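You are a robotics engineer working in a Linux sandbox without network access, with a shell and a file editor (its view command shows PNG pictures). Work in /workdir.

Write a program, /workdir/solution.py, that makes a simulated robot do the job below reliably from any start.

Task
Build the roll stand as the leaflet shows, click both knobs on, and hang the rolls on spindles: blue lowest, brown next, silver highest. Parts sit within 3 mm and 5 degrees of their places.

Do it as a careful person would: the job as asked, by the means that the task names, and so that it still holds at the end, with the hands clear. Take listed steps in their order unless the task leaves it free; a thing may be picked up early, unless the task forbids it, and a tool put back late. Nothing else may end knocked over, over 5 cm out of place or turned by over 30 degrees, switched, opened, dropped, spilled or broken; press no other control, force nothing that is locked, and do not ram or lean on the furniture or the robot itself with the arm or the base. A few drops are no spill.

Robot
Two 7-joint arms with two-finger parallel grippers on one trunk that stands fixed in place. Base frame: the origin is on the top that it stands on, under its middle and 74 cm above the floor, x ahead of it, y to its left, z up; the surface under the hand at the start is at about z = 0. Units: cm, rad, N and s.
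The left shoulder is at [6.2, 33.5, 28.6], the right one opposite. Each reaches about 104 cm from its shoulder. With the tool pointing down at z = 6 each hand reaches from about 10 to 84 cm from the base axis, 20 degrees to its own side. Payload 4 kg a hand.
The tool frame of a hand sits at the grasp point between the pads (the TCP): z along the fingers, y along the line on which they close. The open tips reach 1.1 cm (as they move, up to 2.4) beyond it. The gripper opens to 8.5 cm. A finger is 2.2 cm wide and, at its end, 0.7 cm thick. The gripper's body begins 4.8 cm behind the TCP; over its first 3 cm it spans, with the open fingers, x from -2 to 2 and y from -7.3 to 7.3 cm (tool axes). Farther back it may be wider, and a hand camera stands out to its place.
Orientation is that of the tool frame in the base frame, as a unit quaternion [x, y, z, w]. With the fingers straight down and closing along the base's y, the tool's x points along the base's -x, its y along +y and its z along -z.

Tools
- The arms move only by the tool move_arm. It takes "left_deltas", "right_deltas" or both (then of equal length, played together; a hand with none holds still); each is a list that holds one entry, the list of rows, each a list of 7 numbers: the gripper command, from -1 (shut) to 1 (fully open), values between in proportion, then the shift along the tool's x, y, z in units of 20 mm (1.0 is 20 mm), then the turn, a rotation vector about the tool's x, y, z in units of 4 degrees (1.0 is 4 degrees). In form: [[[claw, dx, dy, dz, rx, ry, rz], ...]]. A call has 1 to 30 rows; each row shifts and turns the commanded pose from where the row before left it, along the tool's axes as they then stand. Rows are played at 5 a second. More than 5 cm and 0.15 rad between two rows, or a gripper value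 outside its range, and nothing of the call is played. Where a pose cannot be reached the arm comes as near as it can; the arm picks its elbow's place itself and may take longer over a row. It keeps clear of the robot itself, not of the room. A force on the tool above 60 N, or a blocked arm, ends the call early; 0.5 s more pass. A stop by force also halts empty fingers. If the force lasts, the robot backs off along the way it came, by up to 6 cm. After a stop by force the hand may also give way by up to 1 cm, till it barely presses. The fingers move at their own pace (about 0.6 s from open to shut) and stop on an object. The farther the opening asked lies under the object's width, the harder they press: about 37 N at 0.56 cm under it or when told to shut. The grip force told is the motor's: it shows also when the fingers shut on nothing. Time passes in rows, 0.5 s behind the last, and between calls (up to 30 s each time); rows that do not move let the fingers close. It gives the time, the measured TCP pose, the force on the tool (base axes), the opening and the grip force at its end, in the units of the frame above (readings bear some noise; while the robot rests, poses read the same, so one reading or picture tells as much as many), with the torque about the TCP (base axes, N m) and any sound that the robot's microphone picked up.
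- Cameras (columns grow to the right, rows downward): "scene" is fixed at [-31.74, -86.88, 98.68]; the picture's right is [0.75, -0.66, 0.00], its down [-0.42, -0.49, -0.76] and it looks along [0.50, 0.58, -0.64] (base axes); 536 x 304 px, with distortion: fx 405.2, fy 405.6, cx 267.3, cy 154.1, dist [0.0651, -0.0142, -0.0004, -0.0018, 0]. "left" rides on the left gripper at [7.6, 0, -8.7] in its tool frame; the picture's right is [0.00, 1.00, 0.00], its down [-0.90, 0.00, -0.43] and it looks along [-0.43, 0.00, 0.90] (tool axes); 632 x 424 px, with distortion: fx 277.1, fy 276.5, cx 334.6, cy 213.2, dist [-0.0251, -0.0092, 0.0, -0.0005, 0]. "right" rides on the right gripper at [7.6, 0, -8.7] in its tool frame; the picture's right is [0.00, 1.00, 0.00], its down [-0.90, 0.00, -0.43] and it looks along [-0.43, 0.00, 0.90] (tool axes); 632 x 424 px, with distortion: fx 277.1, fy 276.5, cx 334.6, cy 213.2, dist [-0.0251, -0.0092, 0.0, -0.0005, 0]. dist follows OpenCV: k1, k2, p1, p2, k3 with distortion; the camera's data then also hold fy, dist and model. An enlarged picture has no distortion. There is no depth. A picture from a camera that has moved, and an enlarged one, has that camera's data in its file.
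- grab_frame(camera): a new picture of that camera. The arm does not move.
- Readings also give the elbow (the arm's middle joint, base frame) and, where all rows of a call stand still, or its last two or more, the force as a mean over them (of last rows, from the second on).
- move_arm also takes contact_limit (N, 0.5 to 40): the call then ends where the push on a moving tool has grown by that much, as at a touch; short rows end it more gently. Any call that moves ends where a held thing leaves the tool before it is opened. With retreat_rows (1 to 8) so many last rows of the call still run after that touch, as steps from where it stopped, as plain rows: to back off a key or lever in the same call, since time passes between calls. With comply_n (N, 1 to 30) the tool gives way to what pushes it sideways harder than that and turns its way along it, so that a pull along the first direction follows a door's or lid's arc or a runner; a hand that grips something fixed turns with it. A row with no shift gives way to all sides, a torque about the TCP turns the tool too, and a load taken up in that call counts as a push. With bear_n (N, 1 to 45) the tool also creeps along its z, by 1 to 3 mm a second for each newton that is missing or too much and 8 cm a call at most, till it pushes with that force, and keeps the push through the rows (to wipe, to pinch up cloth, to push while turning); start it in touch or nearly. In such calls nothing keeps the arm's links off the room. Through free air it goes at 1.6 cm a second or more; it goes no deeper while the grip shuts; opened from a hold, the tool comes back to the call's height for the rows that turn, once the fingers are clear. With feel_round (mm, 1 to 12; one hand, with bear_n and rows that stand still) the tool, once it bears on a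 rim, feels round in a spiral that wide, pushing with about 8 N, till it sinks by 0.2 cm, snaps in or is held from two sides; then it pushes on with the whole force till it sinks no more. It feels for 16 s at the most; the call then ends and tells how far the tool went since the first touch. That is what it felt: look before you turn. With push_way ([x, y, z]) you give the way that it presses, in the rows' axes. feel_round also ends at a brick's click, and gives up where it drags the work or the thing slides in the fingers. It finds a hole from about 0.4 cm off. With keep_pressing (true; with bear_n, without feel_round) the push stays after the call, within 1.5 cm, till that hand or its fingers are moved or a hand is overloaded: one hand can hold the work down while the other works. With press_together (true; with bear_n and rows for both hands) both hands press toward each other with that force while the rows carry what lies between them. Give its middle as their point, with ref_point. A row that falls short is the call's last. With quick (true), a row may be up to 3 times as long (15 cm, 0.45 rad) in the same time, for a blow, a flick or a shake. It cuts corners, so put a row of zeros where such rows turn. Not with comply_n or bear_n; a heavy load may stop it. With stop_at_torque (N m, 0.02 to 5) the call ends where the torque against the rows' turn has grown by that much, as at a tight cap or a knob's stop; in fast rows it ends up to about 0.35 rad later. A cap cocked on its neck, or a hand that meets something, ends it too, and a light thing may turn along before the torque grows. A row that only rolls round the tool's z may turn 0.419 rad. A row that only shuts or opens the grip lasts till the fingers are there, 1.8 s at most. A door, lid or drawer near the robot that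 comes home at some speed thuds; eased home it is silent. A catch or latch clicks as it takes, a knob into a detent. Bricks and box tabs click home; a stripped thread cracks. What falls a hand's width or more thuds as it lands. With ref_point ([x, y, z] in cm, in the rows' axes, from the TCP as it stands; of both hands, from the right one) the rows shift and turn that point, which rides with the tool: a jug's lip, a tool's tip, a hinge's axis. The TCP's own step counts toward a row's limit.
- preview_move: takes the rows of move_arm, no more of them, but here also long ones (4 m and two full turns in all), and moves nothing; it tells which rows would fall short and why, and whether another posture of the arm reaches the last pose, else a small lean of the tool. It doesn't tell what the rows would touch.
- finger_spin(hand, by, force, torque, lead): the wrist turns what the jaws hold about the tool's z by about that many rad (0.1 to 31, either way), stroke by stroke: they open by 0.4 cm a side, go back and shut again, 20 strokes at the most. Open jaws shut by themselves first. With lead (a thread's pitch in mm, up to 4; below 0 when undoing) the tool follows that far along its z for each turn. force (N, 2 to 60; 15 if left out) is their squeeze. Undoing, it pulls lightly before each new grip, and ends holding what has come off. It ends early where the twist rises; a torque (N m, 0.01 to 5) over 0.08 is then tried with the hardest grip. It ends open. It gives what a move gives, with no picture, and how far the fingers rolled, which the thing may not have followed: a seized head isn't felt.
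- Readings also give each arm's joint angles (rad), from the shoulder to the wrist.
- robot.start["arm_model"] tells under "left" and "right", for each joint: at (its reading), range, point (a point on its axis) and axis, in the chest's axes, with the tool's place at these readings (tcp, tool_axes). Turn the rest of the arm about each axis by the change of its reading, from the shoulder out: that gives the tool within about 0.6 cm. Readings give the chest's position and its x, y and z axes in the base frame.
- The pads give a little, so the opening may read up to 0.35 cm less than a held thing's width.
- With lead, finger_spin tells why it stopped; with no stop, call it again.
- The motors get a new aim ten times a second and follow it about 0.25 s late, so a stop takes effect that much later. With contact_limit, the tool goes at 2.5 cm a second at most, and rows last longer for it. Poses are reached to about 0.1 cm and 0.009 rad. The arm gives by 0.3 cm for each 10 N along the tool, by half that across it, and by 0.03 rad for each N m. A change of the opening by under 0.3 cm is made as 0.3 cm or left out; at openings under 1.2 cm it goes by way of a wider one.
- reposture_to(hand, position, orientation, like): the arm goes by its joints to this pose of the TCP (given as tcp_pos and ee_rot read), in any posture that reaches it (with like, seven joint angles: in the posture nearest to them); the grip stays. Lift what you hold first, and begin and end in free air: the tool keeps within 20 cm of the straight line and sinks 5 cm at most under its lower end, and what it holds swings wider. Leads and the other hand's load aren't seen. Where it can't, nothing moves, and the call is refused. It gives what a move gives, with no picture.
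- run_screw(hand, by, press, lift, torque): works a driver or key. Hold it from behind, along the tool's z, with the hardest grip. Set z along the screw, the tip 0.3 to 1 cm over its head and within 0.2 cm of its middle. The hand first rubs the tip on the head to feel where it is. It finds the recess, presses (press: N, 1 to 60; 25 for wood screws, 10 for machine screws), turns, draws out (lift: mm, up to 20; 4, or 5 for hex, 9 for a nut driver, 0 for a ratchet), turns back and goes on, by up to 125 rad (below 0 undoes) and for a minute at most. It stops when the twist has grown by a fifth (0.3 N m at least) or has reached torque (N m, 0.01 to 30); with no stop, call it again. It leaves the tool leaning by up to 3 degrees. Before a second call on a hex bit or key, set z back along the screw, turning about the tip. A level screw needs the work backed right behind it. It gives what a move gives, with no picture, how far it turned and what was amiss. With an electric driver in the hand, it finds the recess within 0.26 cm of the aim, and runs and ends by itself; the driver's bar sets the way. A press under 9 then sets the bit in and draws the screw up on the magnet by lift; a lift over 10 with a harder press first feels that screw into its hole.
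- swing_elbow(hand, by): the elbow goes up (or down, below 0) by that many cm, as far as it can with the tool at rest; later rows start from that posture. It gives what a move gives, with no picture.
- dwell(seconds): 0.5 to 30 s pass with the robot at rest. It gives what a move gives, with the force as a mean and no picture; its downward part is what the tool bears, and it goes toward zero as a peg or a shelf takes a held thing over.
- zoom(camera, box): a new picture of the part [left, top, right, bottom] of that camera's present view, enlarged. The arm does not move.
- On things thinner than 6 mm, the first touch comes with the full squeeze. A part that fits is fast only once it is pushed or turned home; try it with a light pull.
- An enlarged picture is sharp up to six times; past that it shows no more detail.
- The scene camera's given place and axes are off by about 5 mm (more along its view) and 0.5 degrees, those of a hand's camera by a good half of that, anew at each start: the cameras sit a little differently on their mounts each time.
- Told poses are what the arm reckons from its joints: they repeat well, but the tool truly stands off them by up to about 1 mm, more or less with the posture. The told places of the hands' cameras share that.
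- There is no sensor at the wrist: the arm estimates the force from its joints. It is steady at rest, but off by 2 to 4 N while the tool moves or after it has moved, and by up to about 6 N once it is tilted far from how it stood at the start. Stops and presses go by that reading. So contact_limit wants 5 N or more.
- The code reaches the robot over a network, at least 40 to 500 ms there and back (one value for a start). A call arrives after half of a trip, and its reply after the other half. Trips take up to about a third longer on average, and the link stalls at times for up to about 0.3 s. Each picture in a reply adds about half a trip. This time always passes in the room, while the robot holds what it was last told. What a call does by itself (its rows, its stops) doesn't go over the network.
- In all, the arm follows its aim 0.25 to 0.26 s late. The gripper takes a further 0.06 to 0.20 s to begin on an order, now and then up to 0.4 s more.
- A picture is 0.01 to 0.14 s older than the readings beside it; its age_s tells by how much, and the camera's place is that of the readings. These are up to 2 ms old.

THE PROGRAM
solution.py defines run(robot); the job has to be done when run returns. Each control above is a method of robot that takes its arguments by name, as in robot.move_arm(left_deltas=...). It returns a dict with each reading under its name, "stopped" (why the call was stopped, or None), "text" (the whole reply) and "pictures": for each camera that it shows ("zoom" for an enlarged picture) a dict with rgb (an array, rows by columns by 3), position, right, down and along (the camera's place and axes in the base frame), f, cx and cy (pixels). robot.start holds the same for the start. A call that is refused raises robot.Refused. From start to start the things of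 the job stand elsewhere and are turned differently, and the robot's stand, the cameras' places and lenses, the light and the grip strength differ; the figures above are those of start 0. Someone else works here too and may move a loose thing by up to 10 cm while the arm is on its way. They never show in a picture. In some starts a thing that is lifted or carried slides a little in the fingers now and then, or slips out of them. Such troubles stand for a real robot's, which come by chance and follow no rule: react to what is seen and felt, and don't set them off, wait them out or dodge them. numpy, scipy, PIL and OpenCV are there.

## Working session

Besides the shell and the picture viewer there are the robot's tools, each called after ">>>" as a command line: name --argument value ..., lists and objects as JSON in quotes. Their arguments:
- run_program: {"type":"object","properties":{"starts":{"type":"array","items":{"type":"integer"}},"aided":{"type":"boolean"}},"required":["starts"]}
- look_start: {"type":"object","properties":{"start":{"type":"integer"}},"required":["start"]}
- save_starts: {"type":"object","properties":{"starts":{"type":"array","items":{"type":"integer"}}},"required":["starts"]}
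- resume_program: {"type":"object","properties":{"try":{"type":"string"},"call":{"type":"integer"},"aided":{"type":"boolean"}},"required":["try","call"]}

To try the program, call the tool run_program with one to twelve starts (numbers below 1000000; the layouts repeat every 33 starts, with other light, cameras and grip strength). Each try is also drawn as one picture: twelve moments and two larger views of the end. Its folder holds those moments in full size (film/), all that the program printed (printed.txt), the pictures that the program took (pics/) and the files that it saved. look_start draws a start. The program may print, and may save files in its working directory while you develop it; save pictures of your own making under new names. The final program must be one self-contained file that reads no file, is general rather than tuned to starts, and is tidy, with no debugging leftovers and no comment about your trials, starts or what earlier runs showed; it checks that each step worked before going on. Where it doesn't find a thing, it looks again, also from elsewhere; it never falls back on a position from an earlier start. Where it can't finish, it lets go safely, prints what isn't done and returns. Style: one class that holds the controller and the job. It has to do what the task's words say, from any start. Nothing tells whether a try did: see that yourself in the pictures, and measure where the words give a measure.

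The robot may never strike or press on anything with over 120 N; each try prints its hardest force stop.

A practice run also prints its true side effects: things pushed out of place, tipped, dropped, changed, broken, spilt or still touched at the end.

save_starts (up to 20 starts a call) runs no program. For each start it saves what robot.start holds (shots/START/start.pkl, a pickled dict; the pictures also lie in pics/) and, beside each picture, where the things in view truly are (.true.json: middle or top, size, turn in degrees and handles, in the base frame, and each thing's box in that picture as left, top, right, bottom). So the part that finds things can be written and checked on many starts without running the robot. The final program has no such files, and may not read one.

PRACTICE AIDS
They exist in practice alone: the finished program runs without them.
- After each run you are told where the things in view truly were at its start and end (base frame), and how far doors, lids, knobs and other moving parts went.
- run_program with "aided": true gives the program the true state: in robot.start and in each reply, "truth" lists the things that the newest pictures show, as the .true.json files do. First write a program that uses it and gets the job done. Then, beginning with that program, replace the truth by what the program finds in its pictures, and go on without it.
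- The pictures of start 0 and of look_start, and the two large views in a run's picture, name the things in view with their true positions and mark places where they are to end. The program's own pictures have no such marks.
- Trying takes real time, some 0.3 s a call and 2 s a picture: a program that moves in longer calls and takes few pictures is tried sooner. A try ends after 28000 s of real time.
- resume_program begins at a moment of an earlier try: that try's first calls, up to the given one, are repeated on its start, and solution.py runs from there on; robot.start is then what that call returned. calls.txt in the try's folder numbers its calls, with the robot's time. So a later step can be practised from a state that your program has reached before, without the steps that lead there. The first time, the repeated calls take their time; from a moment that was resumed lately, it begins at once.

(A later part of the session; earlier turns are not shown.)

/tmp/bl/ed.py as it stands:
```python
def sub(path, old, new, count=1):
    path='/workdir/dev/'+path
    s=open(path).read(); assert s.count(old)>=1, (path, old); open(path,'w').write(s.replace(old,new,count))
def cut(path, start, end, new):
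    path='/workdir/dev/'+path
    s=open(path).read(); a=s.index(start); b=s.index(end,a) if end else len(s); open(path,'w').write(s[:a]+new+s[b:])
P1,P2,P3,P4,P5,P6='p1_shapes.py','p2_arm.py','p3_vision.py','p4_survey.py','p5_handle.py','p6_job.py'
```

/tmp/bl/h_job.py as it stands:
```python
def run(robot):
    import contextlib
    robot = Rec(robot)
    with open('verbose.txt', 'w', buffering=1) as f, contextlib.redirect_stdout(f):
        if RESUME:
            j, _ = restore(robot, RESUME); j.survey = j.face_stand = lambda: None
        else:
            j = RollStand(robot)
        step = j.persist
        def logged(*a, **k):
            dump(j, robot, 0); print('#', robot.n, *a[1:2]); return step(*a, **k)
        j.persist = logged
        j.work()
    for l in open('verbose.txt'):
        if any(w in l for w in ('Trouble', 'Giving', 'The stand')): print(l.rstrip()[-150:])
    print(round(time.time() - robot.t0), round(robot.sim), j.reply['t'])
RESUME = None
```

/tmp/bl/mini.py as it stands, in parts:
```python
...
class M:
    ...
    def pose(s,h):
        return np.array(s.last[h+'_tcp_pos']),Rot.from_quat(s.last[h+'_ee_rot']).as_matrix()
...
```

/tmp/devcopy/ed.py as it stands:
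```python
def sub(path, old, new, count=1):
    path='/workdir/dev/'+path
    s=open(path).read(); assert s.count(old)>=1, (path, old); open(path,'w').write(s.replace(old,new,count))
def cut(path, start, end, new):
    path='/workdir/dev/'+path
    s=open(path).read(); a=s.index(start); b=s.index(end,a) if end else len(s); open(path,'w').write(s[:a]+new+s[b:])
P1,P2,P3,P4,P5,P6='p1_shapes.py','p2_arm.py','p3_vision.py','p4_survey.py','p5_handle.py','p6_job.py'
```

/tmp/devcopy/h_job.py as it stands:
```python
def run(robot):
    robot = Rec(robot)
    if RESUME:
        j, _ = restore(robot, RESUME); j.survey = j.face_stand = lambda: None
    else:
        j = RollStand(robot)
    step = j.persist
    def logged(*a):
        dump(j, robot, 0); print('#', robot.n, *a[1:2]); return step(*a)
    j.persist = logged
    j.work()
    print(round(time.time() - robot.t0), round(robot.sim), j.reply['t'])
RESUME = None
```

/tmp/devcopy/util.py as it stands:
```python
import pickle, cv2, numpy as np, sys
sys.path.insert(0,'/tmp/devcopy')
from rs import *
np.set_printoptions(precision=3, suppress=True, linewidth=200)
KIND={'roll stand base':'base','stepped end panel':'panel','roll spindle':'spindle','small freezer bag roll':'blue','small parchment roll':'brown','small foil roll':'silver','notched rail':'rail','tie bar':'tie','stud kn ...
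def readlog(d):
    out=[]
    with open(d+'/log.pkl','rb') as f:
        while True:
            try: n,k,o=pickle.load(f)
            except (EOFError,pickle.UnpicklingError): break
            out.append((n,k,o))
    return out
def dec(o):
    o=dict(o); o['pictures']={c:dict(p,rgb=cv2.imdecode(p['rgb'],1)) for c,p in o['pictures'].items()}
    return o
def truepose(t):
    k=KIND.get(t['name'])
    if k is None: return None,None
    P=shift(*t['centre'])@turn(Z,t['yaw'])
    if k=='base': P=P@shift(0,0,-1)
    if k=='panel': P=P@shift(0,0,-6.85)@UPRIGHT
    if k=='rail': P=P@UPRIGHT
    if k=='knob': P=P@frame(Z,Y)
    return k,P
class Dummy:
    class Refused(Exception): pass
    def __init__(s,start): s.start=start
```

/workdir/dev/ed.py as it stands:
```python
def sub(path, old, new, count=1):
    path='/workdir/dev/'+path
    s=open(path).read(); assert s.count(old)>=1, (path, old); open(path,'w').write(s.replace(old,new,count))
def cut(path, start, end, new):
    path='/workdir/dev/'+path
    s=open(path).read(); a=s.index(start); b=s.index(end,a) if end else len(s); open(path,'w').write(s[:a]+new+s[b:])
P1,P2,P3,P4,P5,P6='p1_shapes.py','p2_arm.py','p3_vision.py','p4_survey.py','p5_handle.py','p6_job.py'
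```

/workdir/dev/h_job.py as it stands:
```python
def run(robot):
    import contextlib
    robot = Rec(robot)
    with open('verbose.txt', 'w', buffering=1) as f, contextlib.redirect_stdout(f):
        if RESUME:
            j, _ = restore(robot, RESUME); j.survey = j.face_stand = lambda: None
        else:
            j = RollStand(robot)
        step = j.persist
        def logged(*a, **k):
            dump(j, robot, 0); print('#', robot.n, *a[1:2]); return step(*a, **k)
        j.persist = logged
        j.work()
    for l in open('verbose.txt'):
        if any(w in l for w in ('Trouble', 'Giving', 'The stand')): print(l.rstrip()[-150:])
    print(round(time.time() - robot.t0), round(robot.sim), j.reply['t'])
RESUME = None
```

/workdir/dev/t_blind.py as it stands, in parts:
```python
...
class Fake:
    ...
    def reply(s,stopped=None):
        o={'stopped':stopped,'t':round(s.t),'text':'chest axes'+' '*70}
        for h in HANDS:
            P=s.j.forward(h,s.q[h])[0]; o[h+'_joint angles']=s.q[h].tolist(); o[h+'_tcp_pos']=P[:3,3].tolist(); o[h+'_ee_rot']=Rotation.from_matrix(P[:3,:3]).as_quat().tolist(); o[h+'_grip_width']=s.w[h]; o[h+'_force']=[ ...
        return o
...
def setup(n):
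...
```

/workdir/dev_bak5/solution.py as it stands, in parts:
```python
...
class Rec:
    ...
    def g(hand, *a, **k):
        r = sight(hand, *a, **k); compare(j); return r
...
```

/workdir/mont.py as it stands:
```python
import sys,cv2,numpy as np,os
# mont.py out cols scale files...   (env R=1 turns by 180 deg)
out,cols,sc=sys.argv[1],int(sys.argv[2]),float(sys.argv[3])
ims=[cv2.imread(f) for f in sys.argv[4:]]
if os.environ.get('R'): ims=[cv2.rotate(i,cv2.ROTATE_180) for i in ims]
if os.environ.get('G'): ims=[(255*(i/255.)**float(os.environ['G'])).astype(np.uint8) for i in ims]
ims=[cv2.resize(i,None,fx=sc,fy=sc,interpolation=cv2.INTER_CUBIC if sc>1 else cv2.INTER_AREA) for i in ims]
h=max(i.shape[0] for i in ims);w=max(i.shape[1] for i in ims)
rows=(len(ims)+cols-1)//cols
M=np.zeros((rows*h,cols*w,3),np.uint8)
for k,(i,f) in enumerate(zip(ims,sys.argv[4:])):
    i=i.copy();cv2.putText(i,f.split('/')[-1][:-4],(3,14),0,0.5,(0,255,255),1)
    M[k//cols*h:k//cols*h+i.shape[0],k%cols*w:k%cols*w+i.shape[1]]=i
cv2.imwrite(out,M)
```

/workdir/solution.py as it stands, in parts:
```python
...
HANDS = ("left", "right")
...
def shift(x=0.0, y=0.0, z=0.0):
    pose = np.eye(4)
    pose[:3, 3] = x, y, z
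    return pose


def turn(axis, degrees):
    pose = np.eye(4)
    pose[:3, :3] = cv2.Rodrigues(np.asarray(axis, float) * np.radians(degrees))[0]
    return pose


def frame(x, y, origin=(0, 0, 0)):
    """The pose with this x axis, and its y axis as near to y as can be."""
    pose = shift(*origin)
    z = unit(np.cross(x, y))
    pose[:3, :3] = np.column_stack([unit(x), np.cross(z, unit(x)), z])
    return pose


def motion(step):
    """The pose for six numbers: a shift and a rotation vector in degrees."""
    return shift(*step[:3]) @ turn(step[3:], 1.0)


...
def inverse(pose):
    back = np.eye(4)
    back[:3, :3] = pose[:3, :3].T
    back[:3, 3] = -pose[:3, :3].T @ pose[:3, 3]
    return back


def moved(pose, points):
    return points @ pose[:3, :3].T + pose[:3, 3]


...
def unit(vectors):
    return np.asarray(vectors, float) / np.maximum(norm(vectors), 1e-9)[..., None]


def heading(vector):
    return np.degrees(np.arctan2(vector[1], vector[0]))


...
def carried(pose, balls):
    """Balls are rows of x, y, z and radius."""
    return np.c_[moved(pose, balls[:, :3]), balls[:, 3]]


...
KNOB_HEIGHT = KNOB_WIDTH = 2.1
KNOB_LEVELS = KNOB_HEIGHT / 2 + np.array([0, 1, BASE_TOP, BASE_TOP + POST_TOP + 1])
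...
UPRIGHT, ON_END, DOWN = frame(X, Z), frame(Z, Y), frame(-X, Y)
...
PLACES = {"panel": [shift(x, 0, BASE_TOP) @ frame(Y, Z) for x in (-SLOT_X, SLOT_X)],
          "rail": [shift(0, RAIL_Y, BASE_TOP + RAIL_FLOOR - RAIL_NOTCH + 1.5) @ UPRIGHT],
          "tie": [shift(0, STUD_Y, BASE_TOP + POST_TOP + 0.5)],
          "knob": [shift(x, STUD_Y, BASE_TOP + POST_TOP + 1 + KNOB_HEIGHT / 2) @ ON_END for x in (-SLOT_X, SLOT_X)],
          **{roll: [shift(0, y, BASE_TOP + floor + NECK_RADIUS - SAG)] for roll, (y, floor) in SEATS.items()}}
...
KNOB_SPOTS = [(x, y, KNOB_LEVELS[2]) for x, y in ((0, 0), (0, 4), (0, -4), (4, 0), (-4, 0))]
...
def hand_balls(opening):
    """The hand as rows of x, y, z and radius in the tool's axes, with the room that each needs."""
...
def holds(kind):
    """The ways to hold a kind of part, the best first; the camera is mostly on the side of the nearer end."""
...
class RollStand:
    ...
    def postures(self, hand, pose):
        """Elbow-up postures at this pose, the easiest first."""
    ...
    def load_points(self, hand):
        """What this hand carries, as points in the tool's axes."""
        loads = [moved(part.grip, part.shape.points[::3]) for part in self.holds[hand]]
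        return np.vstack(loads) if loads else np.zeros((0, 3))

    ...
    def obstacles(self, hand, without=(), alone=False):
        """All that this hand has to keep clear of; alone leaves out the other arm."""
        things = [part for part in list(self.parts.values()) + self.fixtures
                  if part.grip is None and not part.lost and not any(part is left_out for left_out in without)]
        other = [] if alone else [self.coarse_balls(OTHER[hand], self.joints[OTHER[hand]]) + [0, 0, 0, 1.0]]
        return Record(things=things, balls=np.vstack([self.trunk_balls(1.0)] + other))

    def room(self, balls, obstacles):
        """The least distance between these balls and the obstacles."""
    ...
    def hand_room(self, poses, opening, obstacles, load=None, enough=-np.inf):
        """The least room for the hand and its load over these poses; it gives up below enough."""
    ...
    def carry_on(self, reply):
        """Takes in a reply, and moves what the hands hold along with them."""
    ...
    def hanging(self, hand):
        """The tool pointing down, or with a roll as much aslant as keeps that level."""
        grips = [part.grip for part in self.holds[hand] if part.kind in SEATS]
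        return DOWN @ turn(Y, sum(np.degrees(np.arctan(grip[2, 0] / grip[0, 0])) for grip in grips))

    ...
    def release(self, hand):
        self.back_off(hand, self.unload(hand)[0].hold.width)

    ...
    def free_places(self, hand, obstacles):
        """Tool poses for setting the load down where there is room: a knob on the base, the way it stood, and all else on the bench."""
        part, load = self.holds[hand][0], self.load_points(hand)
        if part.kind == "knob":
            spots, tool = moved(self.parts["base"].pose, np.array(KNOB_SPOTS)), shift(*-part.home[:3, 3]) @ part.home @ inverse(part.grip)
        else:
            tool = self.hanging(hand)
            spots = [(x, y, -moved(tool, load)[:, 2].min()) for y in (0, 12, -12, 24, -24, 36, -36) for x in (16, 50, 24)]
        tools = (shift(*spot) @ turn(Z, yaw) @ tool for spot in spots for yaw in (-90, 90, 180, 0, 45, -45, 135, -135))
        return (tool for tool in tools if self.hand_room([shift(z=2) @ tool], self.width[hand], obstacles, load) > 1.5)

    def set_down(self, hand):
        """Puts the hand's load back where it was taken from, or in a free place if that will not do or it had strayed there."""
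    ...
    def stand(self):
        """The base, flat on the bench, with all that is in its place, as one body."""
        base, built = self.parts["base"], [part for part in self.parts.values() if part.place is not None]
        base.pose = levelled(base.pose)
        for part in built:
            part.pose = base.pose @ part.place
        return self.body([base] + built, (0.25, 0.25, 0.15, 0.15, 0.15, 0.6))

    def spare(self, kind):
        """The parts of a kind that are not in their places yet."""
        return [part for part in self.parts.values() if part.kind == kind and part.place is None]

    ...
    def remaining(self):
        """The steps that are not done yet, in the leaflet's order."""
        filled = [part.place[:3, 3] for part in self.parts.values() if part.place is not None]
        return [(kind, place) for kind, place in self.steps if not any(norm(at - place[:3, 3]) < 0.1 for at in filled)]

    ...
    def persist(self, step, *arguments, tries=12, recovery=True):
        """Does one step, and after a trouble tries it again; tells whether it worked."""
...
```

View /workdir/runs/043_start1127/film.png

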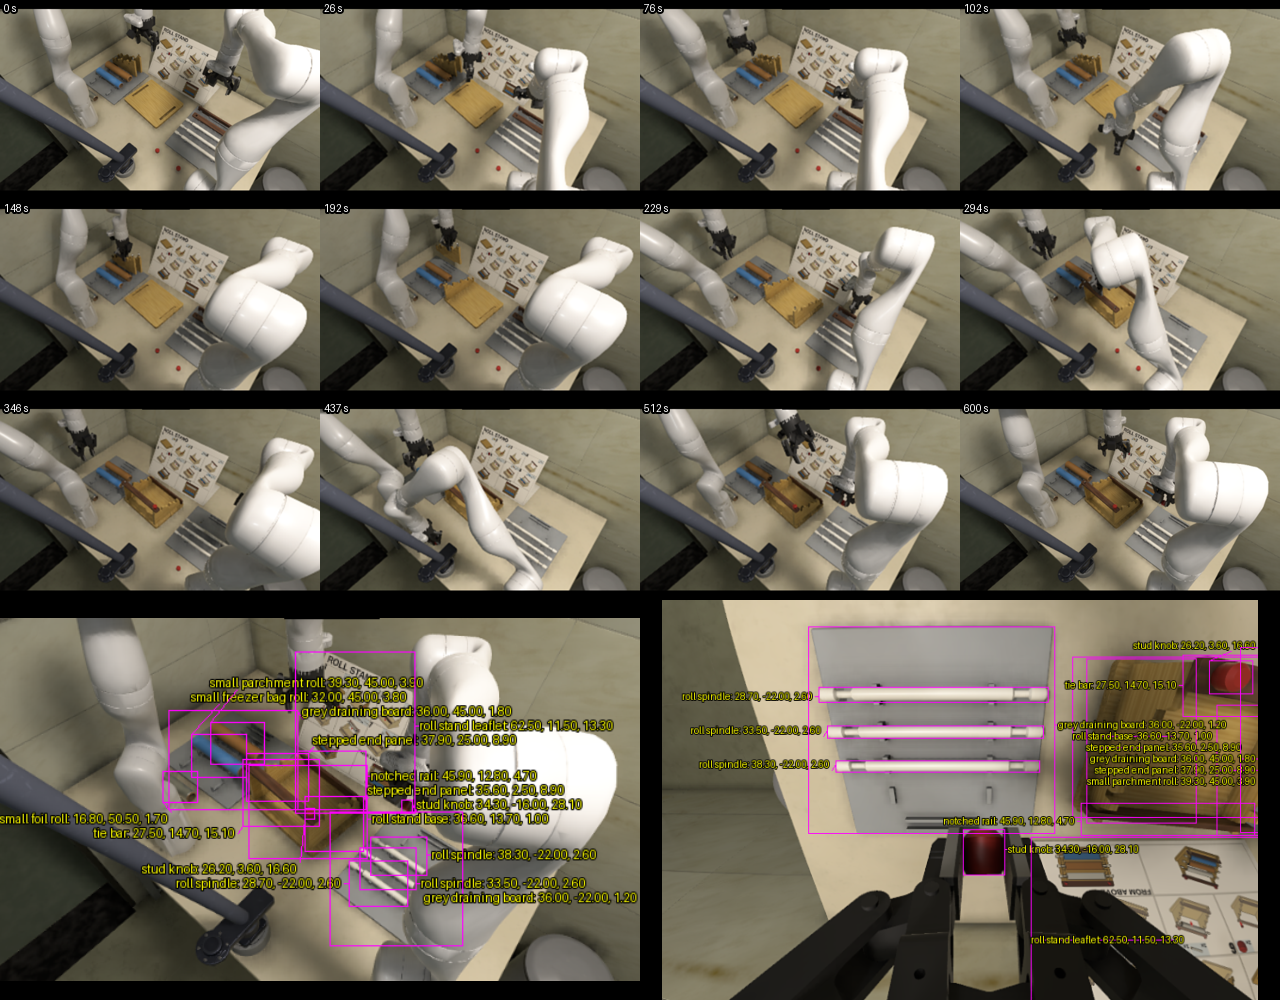

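```bash
cd /workdir && nproc; for d in runs/043_*; do echo $d $(stat -c %y $d/solution.py | cut -c12-19) $(stat -c %y $d/film.png | cut -c12-19); done; for d in runs/042_*; do echo $d $(stat -c %y $d/solution.py | cut -c12-19) $(stat -c %y $d/film.png | cut -c12-19); done; P=runs/043_start1127/pics; python3 mont.py chk43.png 4 0.7 $P/216_left.png $P/221_left.png $P/224_left.png $P/230_right.png $P/237_right.png $P/243_right.png $P/244_left.png $P/253_right.png; for n in 230 237 243; do cat $P/${n}_right.json | tr -d ' \n' | cut -c1-400; echo; done; grep -n "def hand_room" -A22 solution.py; grep -n "def obstacles" -A22 solution.py; grep -n "def room" -A14 solution.py; grep -n "def wrong_way_round" -A16 solution.py; grep -n "TURNING_HOLDS =" -B2 -A4 solution.py; grep -n "def posture_for" -A14 solution.py; cat dev/t_blind.py | head -90
```

```text
2
runs/043_start1127 02:56:57 00:00:00
runs/043_start1158 02:56:57 00:00:00
runs/043_start1194 02:56:58 00:00:00
runs/043_start1230 02:56:58 00:00:00
runs/043_start1265 02:57:21 00:00:00
runs/043_start1301 02:57:22 00:00:00
runs/042_start1010 01:54:12 00:00:00
runs/042_start1050 01:54:13 00:00:00
runs/042_start1086 01:54:41 00:00:00
runs/042_start899 01:54:14 00:00:00
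runs/042_start941 01:54:40 00:00:00
runs/042_start976 01:54:13 00:00:00
{"position":[-3.87,8.12,18.26],"right":[-0.5992,0.7557,-0.2644],"down":[0.6328,0.6494,0.4219],"along":[0.4905,0.0854,-0.8673],"f":277.1,"cx":334.6,"cy":213.2,"fy":276.5,"dist":[-0.0251,-0.0092,0.0,-0.0005,0],"model":"radial","age_s":0.033}

{"position":[-2.65,8.67,18.11],"right":[-0.598,0.7565,-0.2648],"down":[0.634,0.6486,0.4211],"along":[0.4903,0.0838,-0.8675],"f":277.1,"cx":334.6,"cy":213.2,"fy":276.5,"dist":[-0.0251,-0.0092,0.0,-0.0005,0],"model":"radial","age_s":0.034}

{"position":[26.29,-16.15,38.61],"right":[0.0032,1.0,0.0008],"down":[0.9035,-0.0031,0.4285],"along":[0.4286,-0.0007,-0.9035],"f":277.1,"cx":334.6,"cy":213.2,"fy":276.5,"dist":[-0.0251,-0.0092,0.0,-0.0005,0],"model":"radial","age_s":0.022}

863:    def hand_room(self, poses, opening, obstacles, load=None, enough=-np.inf):
864-        """The least room for the hand and its load over these poses; it gives up below enough."""
865-        balls = hand_balls(round(opening, 1))
866-        if load is not None and len(load):
867-            balls = np.vstack([balls, np.c_[load, np.zeros(len(load))]])
868-        least = np.inf
869-        for pose in poses:
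870-            least = min(least, self.room(carried(pose, balls), obstacles))
871-            if least < enough:
872-                break
873-        return least
874-
875-    def arm_room(self, hand, postures, obstacles):
876-        """The least room for the arm's links, and between the hand and its own upper arm."""
877-        least = np.inf
878-        for joints in postures:
879-            balls, tool = self.arm_balls(hand, joints), self.forward(hand, joints)[0]
880-            fist = moved(tool, np.array([[0, 0, 0], [0, 0, -6], [3, 0, -10], [0, 0, -14]]))
881-            least = min(least, self.room(balls[1:], obstacles), np.min(norm(fist[:, None] - balls[:5, :3])) - 12)
882-        return least
883-
884-    def passable(self, hand, joints, stops, obstacles):
885-        """Whether the arm, in this posture at the first stop, can go on through all the others."""
844:    def obstacles(self, hand, without=(), alone=False):
845-        """All that this hand has to keep clear of; alone leaves out the other arm."""
846-        things = [part for part in list(self.parts.values()) + self.fixtures
847-                  if part.grip is None and not part.lost and not any(part is left_out for left_out in without)]
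848-        other = [] if alone else [self.coarse_balls(OTHER[hand], self.joints[OTHER[hand]]) + [0, 0, 0, 1.0]]
849-        return Record(things=things, balls=np.vstack([self.trunk_balls(1.0)] + other))
850-
851-    def room(self, balls, obstacles):
852-        """The least distance between these balls and the obstacles."""
853-        centres, radii = balls[:, :3], balls[:, 3]
854-        least = min(np.min(centres @ normal - offset - radii) for normal, offset in self.limits)
855-        low, high = centres.min(0) - 12, centres.max(0) + 12
856-        for thing in obstacles.things:
857-            near = norm(centres - moved(thing.pose, thing.shape.middle)) - radii < thing.shape.radius + 4
858-            if near.any():
859-                least = min(least, np.min(distance(thing.shape, moved(inverse(thing.pose), centres[near])) - radii[near]))
860-        others = obstacles.balls[np.all((obstacles.balls[:, :3] > low) & (obstacles.balls[:, :3] < high), axis=1)]
861-        return min(least, apart(balls, others))
862-
863-    def hand_room(self, poses, opening, obstacles, load=None, enough=-np.inf):
864-        """The least room for the hand and its load over these poses; it gives up below enough."""
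865-        balls = hand_balls(round(opening, 1))
866-        if load is not None and len(load):
851:    def room(self, balls, obstacles):
852-        """The least distance between these balls and the obstacles."""
853-        centres, radii = balls[:, :3], balls[:, 3]
854-        least = min(np.min(centres @ normal - offset - radii) for normal, offset in self.limits)
855-        low, high = centres.min(0) - 12, centres.max(0) + 12
856-        for thing in obstacles.things:
857-            near = norm(centres - moved(thing.pose, thing.shape.middle)) - radii < thing.shape.radius + 4
858-            if near.any():
859-                least = min(least, np.min(distance(thing.shape, moved(inverse(thing.pose), centres[near])) - radii[near]))
860-        others = obstacles.balls[np.all((obstacles.balls[:, :3] > low) & (obstacles.balls[:, :3] < high), axis=1)]
861-        return min(least, apart(balls, others))
862-
863-    def hand_room(self, poses, opening, obstacles, load=None, enough=-np.inf):
864-        """The least room for the hand and its load over these poses; it gives up below enough."""
865-        balls = hand_balls(round(opening, 1))
1486:    def wrong_way_round(knob, views):
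1487-        """Whether the views show the knob's bore, which is dark, where its top is thought to be, or the top for the bore."""
1488-        votes = 0.0
1489-        for view in views:
1490-            facing = unit(moved(inverse(knob.pose), view.pose[:3, 3]))[0]
1491-            rings = np.array([np.c_[np.full(18, np.sign(facing) * KNOB_HEIGHT / 2), circle(radius, (0, 0))] for radius in (0.3, 0.76)])
1492-            inner, outer = sample(view.image[..., 0], project(view, moved(knob.pose, rings))[0])
1493-            dark = np.percentile(inner, 25) < 0.45 * np.median(outer)
1494-            votes += (facing if dark else -facing) * (abs(facing) > 0.5)
1495-        return votes > 0
1496-
1497-    def discover(self, name, views, area, lookouts):
1498-        """Finds a part that is not known yet."""
1499-        kind = name.rstrip(" 123")
1500-        part = self.new_part(kind, np.eye(4), name)
1501-        if self.locate(part, views, RESTS[kind], area, lookouts) < 0.7 * SURE[kind]:
1502-            raise Trouble(f"the {name} is nowhere to be seen")
426-
427-# Holds for turning a knob over: the angle off its top, where the tips are, the cost, and the fingers' clearance.
428:TURNING_HOLDS = [(90, 0.35, 0.6, 4.0, 2.0), (90, 0.35, 0.6, 4.5, 1.0), (90, 0.35, 0.25, 5.0, 0.8), (75, 0.3, 0.5, 4.2, 1.4),
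429-                 (60, 0.2, 0.25, 4.6, 1.4), (45, 0, 0, 5.0, 1.4), (135, 0, 0, 5.0, 1.4), (150, 0.2, -0.15, 5.3, 1.4)]
430-
431-# Holds at a spindle's end: where the tips are, how far the hand leans outward, and the cost.
432-SPINDLE_HOLDS = [(-13.75, -0.9, 25, 0.0), (-13.65, -0.9, 15, 0.8), (-13.55, -0.22, 25, 2.6), (-13.45, -0.9, 0, 3.0), (-13.45, -0.5, 0, 3.5)]
889:    def posture_for(self, hand, stops, obstacles):
890-        return next((joints for joints in self.postures(hand, stops[0]) if self.passable(hand, joints, stops, obstacles)), None)
891-
892-    # ------------------------------------------------------------ moving
893-
894-    def read(self, reply):
895-        for hand in HANDS:
896-            self.joints[hand] = np.array(reply[hand + "_joint angles"])
897-            self.tool[hand] = shift(*reply[hand + "_tcp_pos"])
898-            self.tool[hand][:3, :3] = Rotation.from_quat(reply[hand + "_ee_rot"]).as_matrix()
899-            self.width[hand] = float(np.clip(reply[hand + "_grip_width"], 0, OPEN))
900-        self.reply = reply
901-
902-    def carry_on(self, reply):
903-        """Takes in a reply, and moves what the hands hold along with them."""
"""Kinematic dry run of the whole job on the true layouts, without pictures."""
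from util import *
import json, glob, time, io, contextlib, traceback
from multiprocessing import Pool
class Fake:
    class Refused(Exception): pass
    def __init__(s,start): s.start=start; s.t=0; s.rep=0; s.least=(9,'')
    def bind(s,j): s.j=j; s.q={h:j.joints[h].copy() for h in HANDS}; s.w={h:8.5 for h in HANDS}
    def reply(s,stopped=None):
        o={'stopped':stopped,'t':round(s.t),'text':'chest axes'+' '*70}
        for h in HANDS:
            P=s.j.forward(h,s.q[h])[0]; o[h+'_joint angles']=s.q[h].tolist(); o[h+'_tcp_pos']=P[:3,3].tolist(); o[h+'_ee_rot']=Rotation.from_matrix(P[:3,:3]).as_quat().tolist(); o[h+'_grip_width']=s.w[h]; o[h+'_force']=[0,0,0]; o[h+'_grasp_force']=10.0; o['heard']='snap'
        return o
    def move_arm(s,**k):
        for h in HANDS:
            if h+'_deltas' in k:
                P=s.j.forward(h,s.q[h])[0]; rows=k[h+'_deltas'][0]; assert len(rows)<=30
                for r in rows:
                    st=np.array(r[1:])*[2,2,2,4,4,4]; assert norm(st[:3])<=5 and norm(st[3:])<=8.59,(st,)
                    P=P@motion(st); q=s.j.settle(h,s.q[h],P); a=s.j.arms[h]
                    if q is None or np.any(q<a.low-.06) or np.any(q>a.high+.03): return s.reply('joint limit')
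                    s.q[h]=q; s.t+=.2
                w=(rows[-1][0]+1)*4.25
                if w<.01:
                    near=min(s.j.parts.values(),key=lambda p:distance(p.shape,moved(inverse(p.pose),moved(P,np.array([[0,0,1.3]]))))[0]-(.7 if p.kind in SEATS else 0)*1)
                    w=s.w[h] if s.j.holds[h] else near.shape.width
                s.w[h]=w; s.t+=.7
        return s.reply()
    def reposture_to(s,hand,like,**k):
        s.t+=np.abs(s.q[hand]-like).max()/.35; s.rep+=1; s.q[hand]=np.array(like); return s.reply()
    def dwell(s,**k): return s.reply()
class Blind(RollStand):
    def look(s,h): return Record(pose=s.tool[h]@s.camera[h])
    def snap(s,*a,**k): pass
    def examine(s,p): pass
    def wrong_way_round(s,*a): return False
    def fit(s,*a,**k): pass
    def match(s,*a,**k): return 1.0,100
    def clasp(s,hand,part,width): s.asked[hand]=width; s.play(hand,[s.tool[hand]]); return True
    def lower(s,hand,target,force,beyond=0): s.play(hand,line([s.tool[hand],target],.25)); return 0.0
def truth(n):
    things=[]
    for f in glob.glob(f'/workdir/shots/{n}/pics/*.true.json'):
        for t in json.load(open(f))['things']:
            if not any(t['name']==u['name'] and t['centre']==u['centre'] for u in things): things.append(t)
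    return things
def setup(n):
    start=pickle.load(open(f'/workdir/shots/{n}/start.pkl','rb')); r=Fake(start); j=Blind(r); r.bind(j); count={}
    for t in truth(n):
        k,P=truepose(t)
        if 'draining' in t['name']:
            k='left tray' if t['size'][2]>3 else 'right tray'; P=shift(*t['centre'][:2],0)@turn(Z,t['yaw']+90)
        if k is None: continue
        if k in SEATS and 0<t['tilt']<8 and t['foot_top_z'][1]-t['foot_top_z'][0]>t['size'][1]+.3:
            rise=np.degrees(np.arcsin((t['foot_top_z'][1]-t['foot_top_z'][0]-t['size'][1])/20)); tray=[u for u in truth(n) if 'draining' in u['name'] and u['size'][2]>3]
            toward=P[:3,0]@(np.array(tray[0]['centre'])-P[:3,3]) if tray else 1
            P=P@turn(Y,-rise*np.sign(toward))
        if k=='knob' and t['tilt']==90: P=shift(*t['centre'])@turn(Z,t['yaw'])
        if k=='knob' and t['tilt']==180: P=P@turn(Z,180)
        count[k]=count.get(k,0)+1; name=f'{k} {count[k]}' if k in('panel','knob','spindle') else k
        j.parts[name]=j.new_part(k,P,name)
    for k,c,at in (('knob',1,(18,-20)),('knob',2,(12,-10)),('silver',1,None)):
        if count.get(k,0)<c:
            name=f'{k} {c}' if at else k; j.parts[name]=j.new_part(k,shift(*at,1.05)@ON_END if at else shift(13,9,1.75)@turn(Z,60),name)
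    for k,y in (('left tray',1),('right tray',-1)):
        if k not in j.parts: j.parts[k]=j.new_part(k,(j.parts['brown'].pose@shift(0,-3.3,-3.9) if y>0 else j.parts['tie'].pose@shift(0,-7.6,-2.3))@turn(Z,90))
    left,right=(j.parts[name].pose[:3,3] for name in('left tray','right tray')); leaflet=unit(np.array([-26.5,0,19.3]))
    j.limits=[(Z,0.0),(-X,-right[0]-38),(-Y,-max((left[1]+right[1])/2+56,left[1]+21))]
    lf=[t for t in truth(n) if 'leaflet' in t['name']][0]
    j.fixtures=[j.new_part('mast foot',np.eye(4)),j.new_part('leaflet',shift(lf['centre'][0]-9.9,lf['centre'][1]))]
    return r,j
def one(n):
    out=io.StringIO(); t=time.time(); r=Fake(None)
    with contextlib.redirect_stdout(out):
        try:
            r,j=setup(n); j.stand_up_knobs(); j.face_stand()
            for _ in range(12):
                for kind,place in j.remaining()[:1]: (j.hang if kind in SEATS else j.fit_on)(kind,place)
            j.look_over(); res="OK"
        except Trouble as e: res='TROUBLE '+str(e); print(traceback.format_exc(),{h:(j.tool[h][:3,3],j.joints[h]) for h in HANDS})
        except Exception: res=traceback.format_exc()[-700:]
    L=out.getvalue().splitlines(); open(f'/tmp/blind_{n}.txt','w').write(out.getvalue())
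    brief=' '.join(l.split()[0][:2]+l.split()[1][0].upper()+str(round(float(l.split()[2]),1)) for l in L if len(l.split())==4 and l.split()[0] in SHAPES and l.split()[1] in HANDS)
    return f"{n} {res} t={r.t:.0f} rep={r.rep} cpu={time.time()-t:.0f} | {brief} | {[' '.join(l.split()[1:3]) for l in L if l.startswith('  hang')]} {[' '.join(l.split()[-3:]) for l in L if l.startswith('  meet')]}"
if __name__=='__main__':
    ns=[int(a) for a in sys.argv[1:]] or range(33)
    with Pool(2) as p:
        for s in p.imap(one,ns): print(s,flush=True)
```

View /workdir/chk43.png

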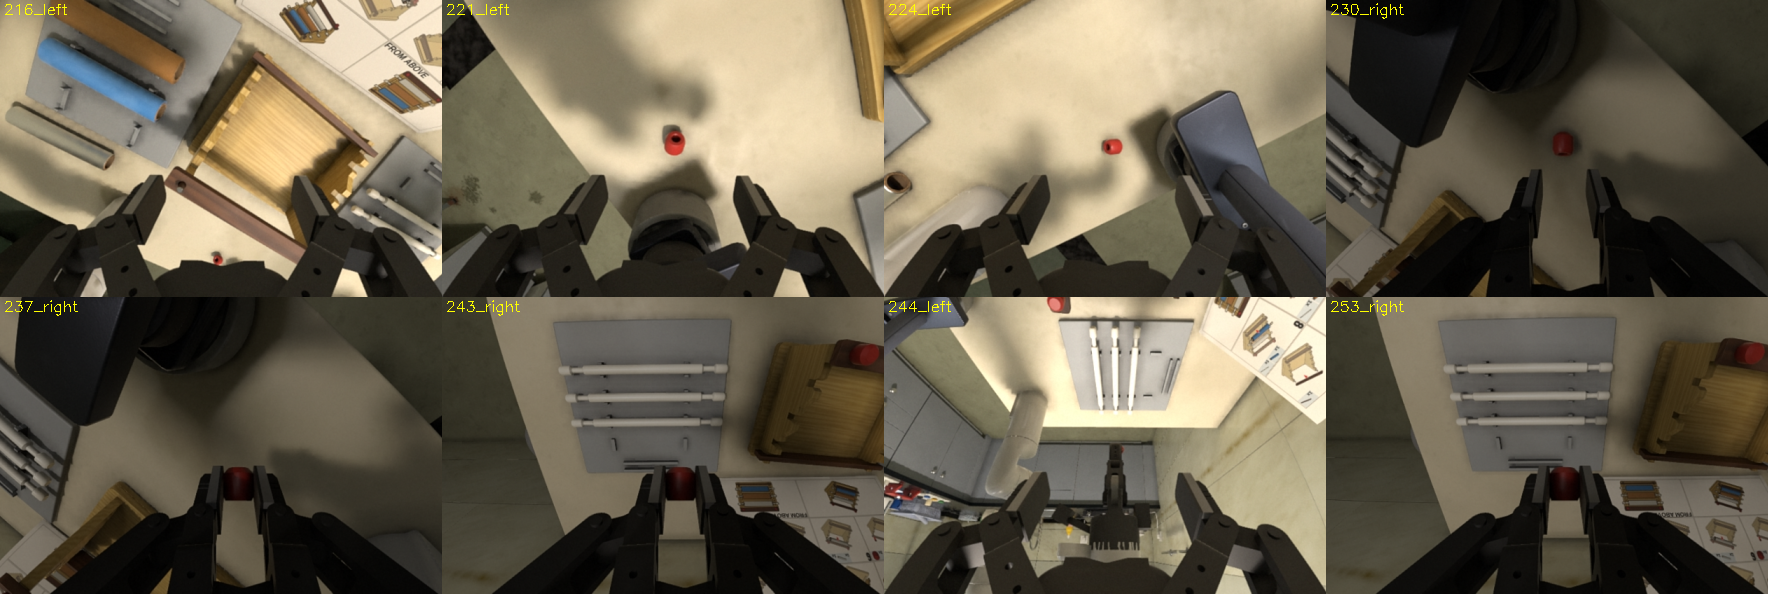

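```bash
cd /workdir && python3 build.py dev/h_job.py >/dev/null && cp solution.py /tmp/v3_dev.py && cd dev && cat > t_setdown.py <<'EOF'
from t_blind import *
class Shaky(Blind):
    def sight(s,*hands,bodies=()):
        for h in hands:
            for p in s.holds[h]:
                if p.kind=='knob' and not getattr(p,'shaken',None) is p.taken:
                    e=s.rng.normal(0,1,6)*[.15,0,.15,0,8,0]; pads=shift(z=1.2)
                    p.grip=p.taken=p.shaken=pads@motion(e)@inverse(pads)@p.grip; p.pose=s.tool[h]@p.grip
        return []
    def examine(s,p):
        if p.kind=='knob':
            level=max([l for l in KNOB_LEVELS if l<p.pose[2,3]+.6] or [1.05]); x=p.pose[:3,0]
            p.pose=shift(*p.pose[:2,3],level)@(ON_END if x[2]>.7 else ON_END@turn(Z,180) if x[2]<-.7 else turn(Z,heading(x)))
    def find_again(s,p): s.examine(p); p.lost=False; p.strayed=True
    def find_stand(s): pass
    def show(s,h): pass
    def feel_for_stud(s,h,t): return t
    def click_on(s,h,k,t): s.release(h)
    def confirm(s,h,parts,places,views):
        for p,pl in zip(parts,places): p.place,p.strayed=pl,False
mv=Fake.move_arm
def move_arm(s,**k):
    o=mv(s,**k)
    for h in HANDS:
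        if s.w[h] is None or k.get('bear_n') and h+'_deltas' in k and not s.j.holds[h]: s.w[h]=o[h+'_grip_width']=0.0
    return o
Fake.move_arm=move_arm
def case(a):
    n,seed,at=a; out=io.StringIO(); t=time.time()
    with contextlib.redirect_stdout(out):
        try:
            r,j=setup(n); j.__class__=Shaky; j.rng=np.random.default_rng(seed); base=j.parts['base']
            if base.pose[0,1]>0: base.pose=base.pose@turn(Z,180)
            for kind in ('panel','rail','tie'):
                for p,pl in zip(j.spare(kind),PLACES[kind]): p.place=pl
            j.parts['knob 2'].place=min(PLACES['knob'],key=lambda pl:(base.pose@pl)[1,3]); j.stand(); k=j.parts['knob 1']; k.strayed=True
            while True:
                k.pose=shift(*(at or j.rng.uniform((2,-25),(25,25))),1.05)@turn(Z,j.rng.uniform(0,360) if not at else 38+180*(seed%2))
                if at or j.room(np.array([[*k.pose[:3,3],0]])+[0,0,2,0],j.obstacles('left',[k],alone=True))>2: break
            start=k.pose[:2,3].round(1); res=j.persist(j.fit_on,*j.remaining()[0],tries=6)
        except Exception: res=traceback.format_exc()[-600:]; start=None
    return f"{n} {seed} {start} {res} cpu={time.time()-t:.0f} "+' | '.join(l[9:40] for l in out.getvalue().splitlines() if l.startswith('Trouble'))
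if __name__=='__main__':
    cases=[(830,s,(6.5,10.5)) for s in range(8)]+([(n,n,None) for n in range(0,33,2)] if len(sys.argv)>1 else [])
    with Pool(2) as p:
        for s in p.imap(case,cases): print(s,flush=True)
EOF
timeout 150 python3 t_setdown.py
```

```text
830 0 [ 6.5 10.5] True cpu=9 
830 1 [ 6.5 10.5] True cpu=44 the knob 1 cannot be put in as 
830 2 [ 6.5 10.5] True cpu=43 the knob 1 cannot be put in as  | the knob 1 cannot be put in as  | the knob 1 cannot be put in as 
830 3 [ 6.5 10.5] True cpu=19 
830 4 [ 6.5 10.5] True cpu=9 
830 5 [ 6.5 10.5] True cpu=68 the knob 1 cannot be put in as  | the knob 1 cannot be put in as 
830 6 [ 6.5 10.5] False cpu=61 the knob 1 cannot be put in as  | no clear way for the right arm. | the knob 1 cannot be put in as  | no clear way for the right arm. | the knob 1 cannot be put in as  | the knob 1 cannot be put in as 
830 7 [ 6.5 10.5] True cpu=17 
```

```bash
cd /workdir/dev && python3 - <<'EOF'
from ed import *
sub(P5, '''        """Tool poses for setting the load down where there is room: a knob on the base, the way it stood, and all else on the bench."""
        part, load = self.holds[hand][0], self.load_points(hand)
        if part.kind == "knob":
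            spots, tool = moved(self.parts["base"].pose, np.array(KNOB_SPOTS)), shift(*-part.home[:3, 3]) @ part.home @ inverse(part.grip)
        else:
            tool = self.hanging(hand)
            spots = [(x, y, -moved(tool, load)[:, 2].min()) for y in (0, 12, -12, 24, -24, 36, -36) for x in (16, 50, 24)]
        tools = (shift(*spot) @ turn(Z, yaw) @ tool for spot in spots for yaw in (-90, 90, 180, 0, 45, -45, 135, -135))
''', '''        """Tool poses for setting the load down on the bench where there is room; a knob goes the way it stood, and best on the base."""
        part, load = self.holds[hand][0], self.load_points(hand)
        stances, places = [self.hanging(hand)], []
        if part.kind == "knob":
            stances.insert(0, shift(*-part.home[:3, 3]) @ part.home @ inverse(part.grip))
            places = [(spot, stances[0]) for spot in moved(self.parts["base"].pose, np.array(KNOB_SPOTS))]
        for stance in stances:
            balls = carried(stance, hand_balls(round(self.width[hand], 1)))
            height = -min(moved(stance, load)[:, 2].min(), np.min(balls[:, 2] - balls[:, 3]))
            places += [((x, y, height), stance) for y in (0, 12, -12, 24, -24, 36, -36) for x in (16, 50, 24)]
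        tools = (shift(*spot) @ turn(Z, yaw) @ stance for spot, stance in places for yaw in (-90, 90, 180, 0, 45, -45, 135, -135))
''')
EOF
cd /workdir && python3 build.py dev/h_job.py >/dev/null; cd dev; timeout 280 python3 t_setdown.py more; cd ..; cp final_v3.py solution.py
```

```text
830 0 [ 6.5 10.5] True cpu=10 
830 1 [ 6.5 10.5] True cpu=44 the knob 1 cannot be put in as 
830 2 [ 6.5 10.5] True cpu=41 the knob 1 cannot be put in as  | the knob 1 cannot be put in as  | the knob 1 cannot be put in as 
830 3 [ 6.5 10.5] True cpu=19 
830 4 [ 6.5 10.5] True cpu=9 
830 5 [ 6.5 10.5] True cpu=66 the knob 1 cannot be put in as  | the knob 1 cannot be put in as 
830 6 [ 6.5 10.5] False cpu=65 the knob 1 cannot be put in as  | no clear way for the right arm. | the knob 1 cannot be put in as  | no clear way for the right arm. | the knob 1 cannot be put in as  | the knob 1 cannot be put in as 
830 7 [ 6.5 10.5] True cpu=19 
0 0 [ 16.7 -11.5] True cpu=105 the knob 1 cannot be put in as  | the knob 1 cannot be put in as  | the knob 1 cannot be put in as 
2 2 [  8.  -10.1] True cpu=24 
```

```bash
cd /workdir/dev && python3 - <<'EOF'
from ed import *
sub(P5, '''        stances, places = [self.hanging(hand)], []
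        if part.kind == "knob":
            stances.insert(0, shift(*-part.home[:3, 3]) @ part.home @ inverse(part.grip))
            places = [(spot, stances[0]) for spot in moved(self.parts["base"].pose, np.array(KNOB_SPOTS))]
        for stance in stances:
            balls = carried(stance, hand_balls(round(self.width[hand], 1)))
            height = -min(moved(stance, load)[:, 2].min(), np.min(balls[:, 2] - balls[:, 3]))
            places += [((x, y, height), stance) for y in (0, 12, -12, 24, -24, 36, -36) for x in (16, 50, 24)]
        tools = (shift(*spot) @ turn(Z, yaw) @ stance for spot, stance in places for yaw in (-90, 90, 180, 0, 45, -45, 135, -135))
        return (tool for tool in tools if self.hand_room([shift(z=2) @ tool], self.width[hand], obstacles, load) > 1.5)
''', '''        stances, spots = [self.hanging(hand)], [(x, y, 0) for y in (0, 12, -12, 24, -24, 36, -36) for x in (16, 50, 24)]
        if part.kind == "knob":
            stances.insert(0, shift(*-part.home[:3, 3]) @ part.home @ inverse(part.grip))
            spots[:0] = moved(self.parts["base"].pose, np.array(KNOB_SPOTS)) - KNOB_HEIGHT / 2 * Z
        for stance, spot, yaw in itertools.product(stances, spots, (-90, 90, 180, 0, 45, -45, 135, -135)):
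            balls = carried(stance, hand_balls(round(self.width[hand], 1)))
            lowest = min(moved(stance, load)[:, 2].min(), np.min(balls[:, 2] - balls[:, 3]))
            tool = shift(*spot) @ shift(z=-lowest) @ turn(Z, yaw) @ stance
            if self.hand_room([shift(z=2) @ tool], self.width[hand], obstacles, load) > 1.5:
                yield tool
''')
EOF
cat > t_setdown2.py <<'EOF'
from t_setdown import *
import solution
def case2(a):
    dz,pitch,flip=a; out=io.StringIO(); t=time.time()
    with contextlib.redirect_stdout(out):
        r,j=setup(830); j.__class__=Shaky; j.rng=np.random.default_rng(0); base=j.parts['base']; base.pose=shift(36.6,13.7,base.pose[2,3])@turn(Z,84)
        for kind in ('panel','rail','tie'):
            for p,pl in zip(j.spare(kind),PLACES[kind]): p.place=pl
        j.parts['knob 2'].place=min(PLACES['knob'],key=lambda pl:(base.pose@pl)[1,3]); j.stand(); k=j.parts['knob 1']; k.strayed=True
        x,z=unit(np.array([-.780,-.621,-.007])),unit(np.array([.169,-.202,-.962])); T=frame(x,np.cross(z,x),np.array([4.7,9.67,3.2]))
        k.home=k.pose=shift(5.0,9.3,1.05)@turn(Z,heading(x)+flip); g=inverse(T)@k.pose
        k.grip=k.taken=shift(*g[:3,3])@shift(z=dz)@turn(Y,pitch)@shift(*-g[:3,3])@g; k.hold=holds('knob')[0]; j.holds['right']=[k]
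        j.joints['right']=r.q['right']=j.postures('right',shift(34,-16,30)@DOWN)[0]; r.w['right']=2.05; j.carry_on(r.reply())
        try: j.set_down('right'); res=f'OK {k.pose[:3,3].round(1)}'
        except Trouble as e: res=str(e)
    return f'{a} {res} cpu={time.time()-t:.0f}'
if __name__=='__main__':
    with Pool(2) as p:
        for s in p.imap(case2,[(dz,pi,0) for dz in (.3,0,-.3,-.6,-1) for pi in (0,25)]+[(0,90,0),(0,-60,0)]): print(s,flush=True)
EOF
cd /workdir; echo OLD; cp /tmp/v3_dev.py solution.py; (cd dev; timeout 100 python3 t_setdown2.py); echo NEW; python3 build.py dev/h_job.py >/dev/null; (cd dev; timeout 100 python3 t_setdown2.py); cp final_v3.py solution.py
```

```text
OLD
(0.3, 0, 0) OK [36.6 13.7  3.1] cpu=0
(0.3, 25, 0) OK [36.6 13.7  3.1] cpu=0
(0, 0, 0) OK [36.6 13.7  3.1] cpu=0
(0, 25, 0) OK [36.6 13.7  3.1] cpu=0
(-0.3, 0, 0) OK [36.6 13.7  3.1] cpu=0
(-0.3, 25, 0) OK [16.  12.   1.5] cpu=1
(-0.6, 0, 0) OK [36.6 13.7  3.1] cpu=0
(-0.6, 25, 0) OK [16.  -0.   1.7] cpu=1
(-1, 0, 0) OK [16.  -0.   1.7] cpu=1
(-1, 25, 0) OK [16.  -0.   2.1] cpu=1
(0, 90, 0) OK [16.  12.  10.3] cpu=3
(0, -60, 0) OK [16.  -0.   1.6] cpu=0
NEW
(0.3, 0, 0) OK [36.6 13.7  3. ] cpu=0
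(0.3, 25, 0) OK [36.6 13.7  3. ] cpu=0
(0, 0, 0) OK [36.6 13.7  3. ] cpu=0
(0, 25, 0) OK [36.6 13.7  3.2] cpu=0
(-0.3, 0, 0) OK [36.6 13.7  3.1] cpu=0
(-0.3, 25, 0) OK [36.6 13.7  3.5] cpu=0
(-0.6, 0, 0) OK [36.6 13.7  3.3] cpu=0
(-0.6, 25, 0) OK [36.6 13.7  3.7] cpu=0
(-1, 0, 0) OK [36.6 13.7  3.7] cpu=0
(-1, 25, 0) OK [36.6 13.7  4.1] cpu=0
(0, 90, 0) OK [16.  12.  10.3] cpu=3
(0, -60, 0) OK [16.  -0.   1.6] cpu=1
```

```bash
cd /workdir; cat build.py; head -12 dev/util.py; ls -la /tmp/v3_dev.py; grep -c "stances" /tmp/v3_dev.py
```

```text
import sys,glob
src=''.join(open(f).read() for f in sorted(glob.glob('/workdir/dev/p[0-9]_*.py')))
open('/workdir/dev/rs.py','w').write(src)
if len(sys.argv)>1:
    src+='\n\n'+open('/workdir/dev/rec.py').read()+'\n'+open(sys.argv[1]).read()
open('/workdir/solution.py','w').write(src)
import pickle, cv2, numpy as np, sys
sys.path.insert(0,'/workdir/dev')
from rs import *
np.set_printoptions(precision=3, suppress=True, linewidth=200)
KIND={'roll stand base':'base','stepped end panel':'panel','roll spindle':'spindle','small freezer bag roll':'blue','small parchment roll':'brown','small foil roll':'silver','notched rail':'rail','tie bar':'tie','stud knob':'knob'}
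def readlog(d):
    out=[]
    with open(d+'/log.pkl','rb') as f:
        while True:
            try: n,k,o=pickle.load(f)
            except (EOFError,pickle.UnpicklingError): break
            out.append((n,k,o))
-rw-r--r-- 1 agent agent 146555 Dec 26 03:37 /tmp/v3_dev.py
0
```

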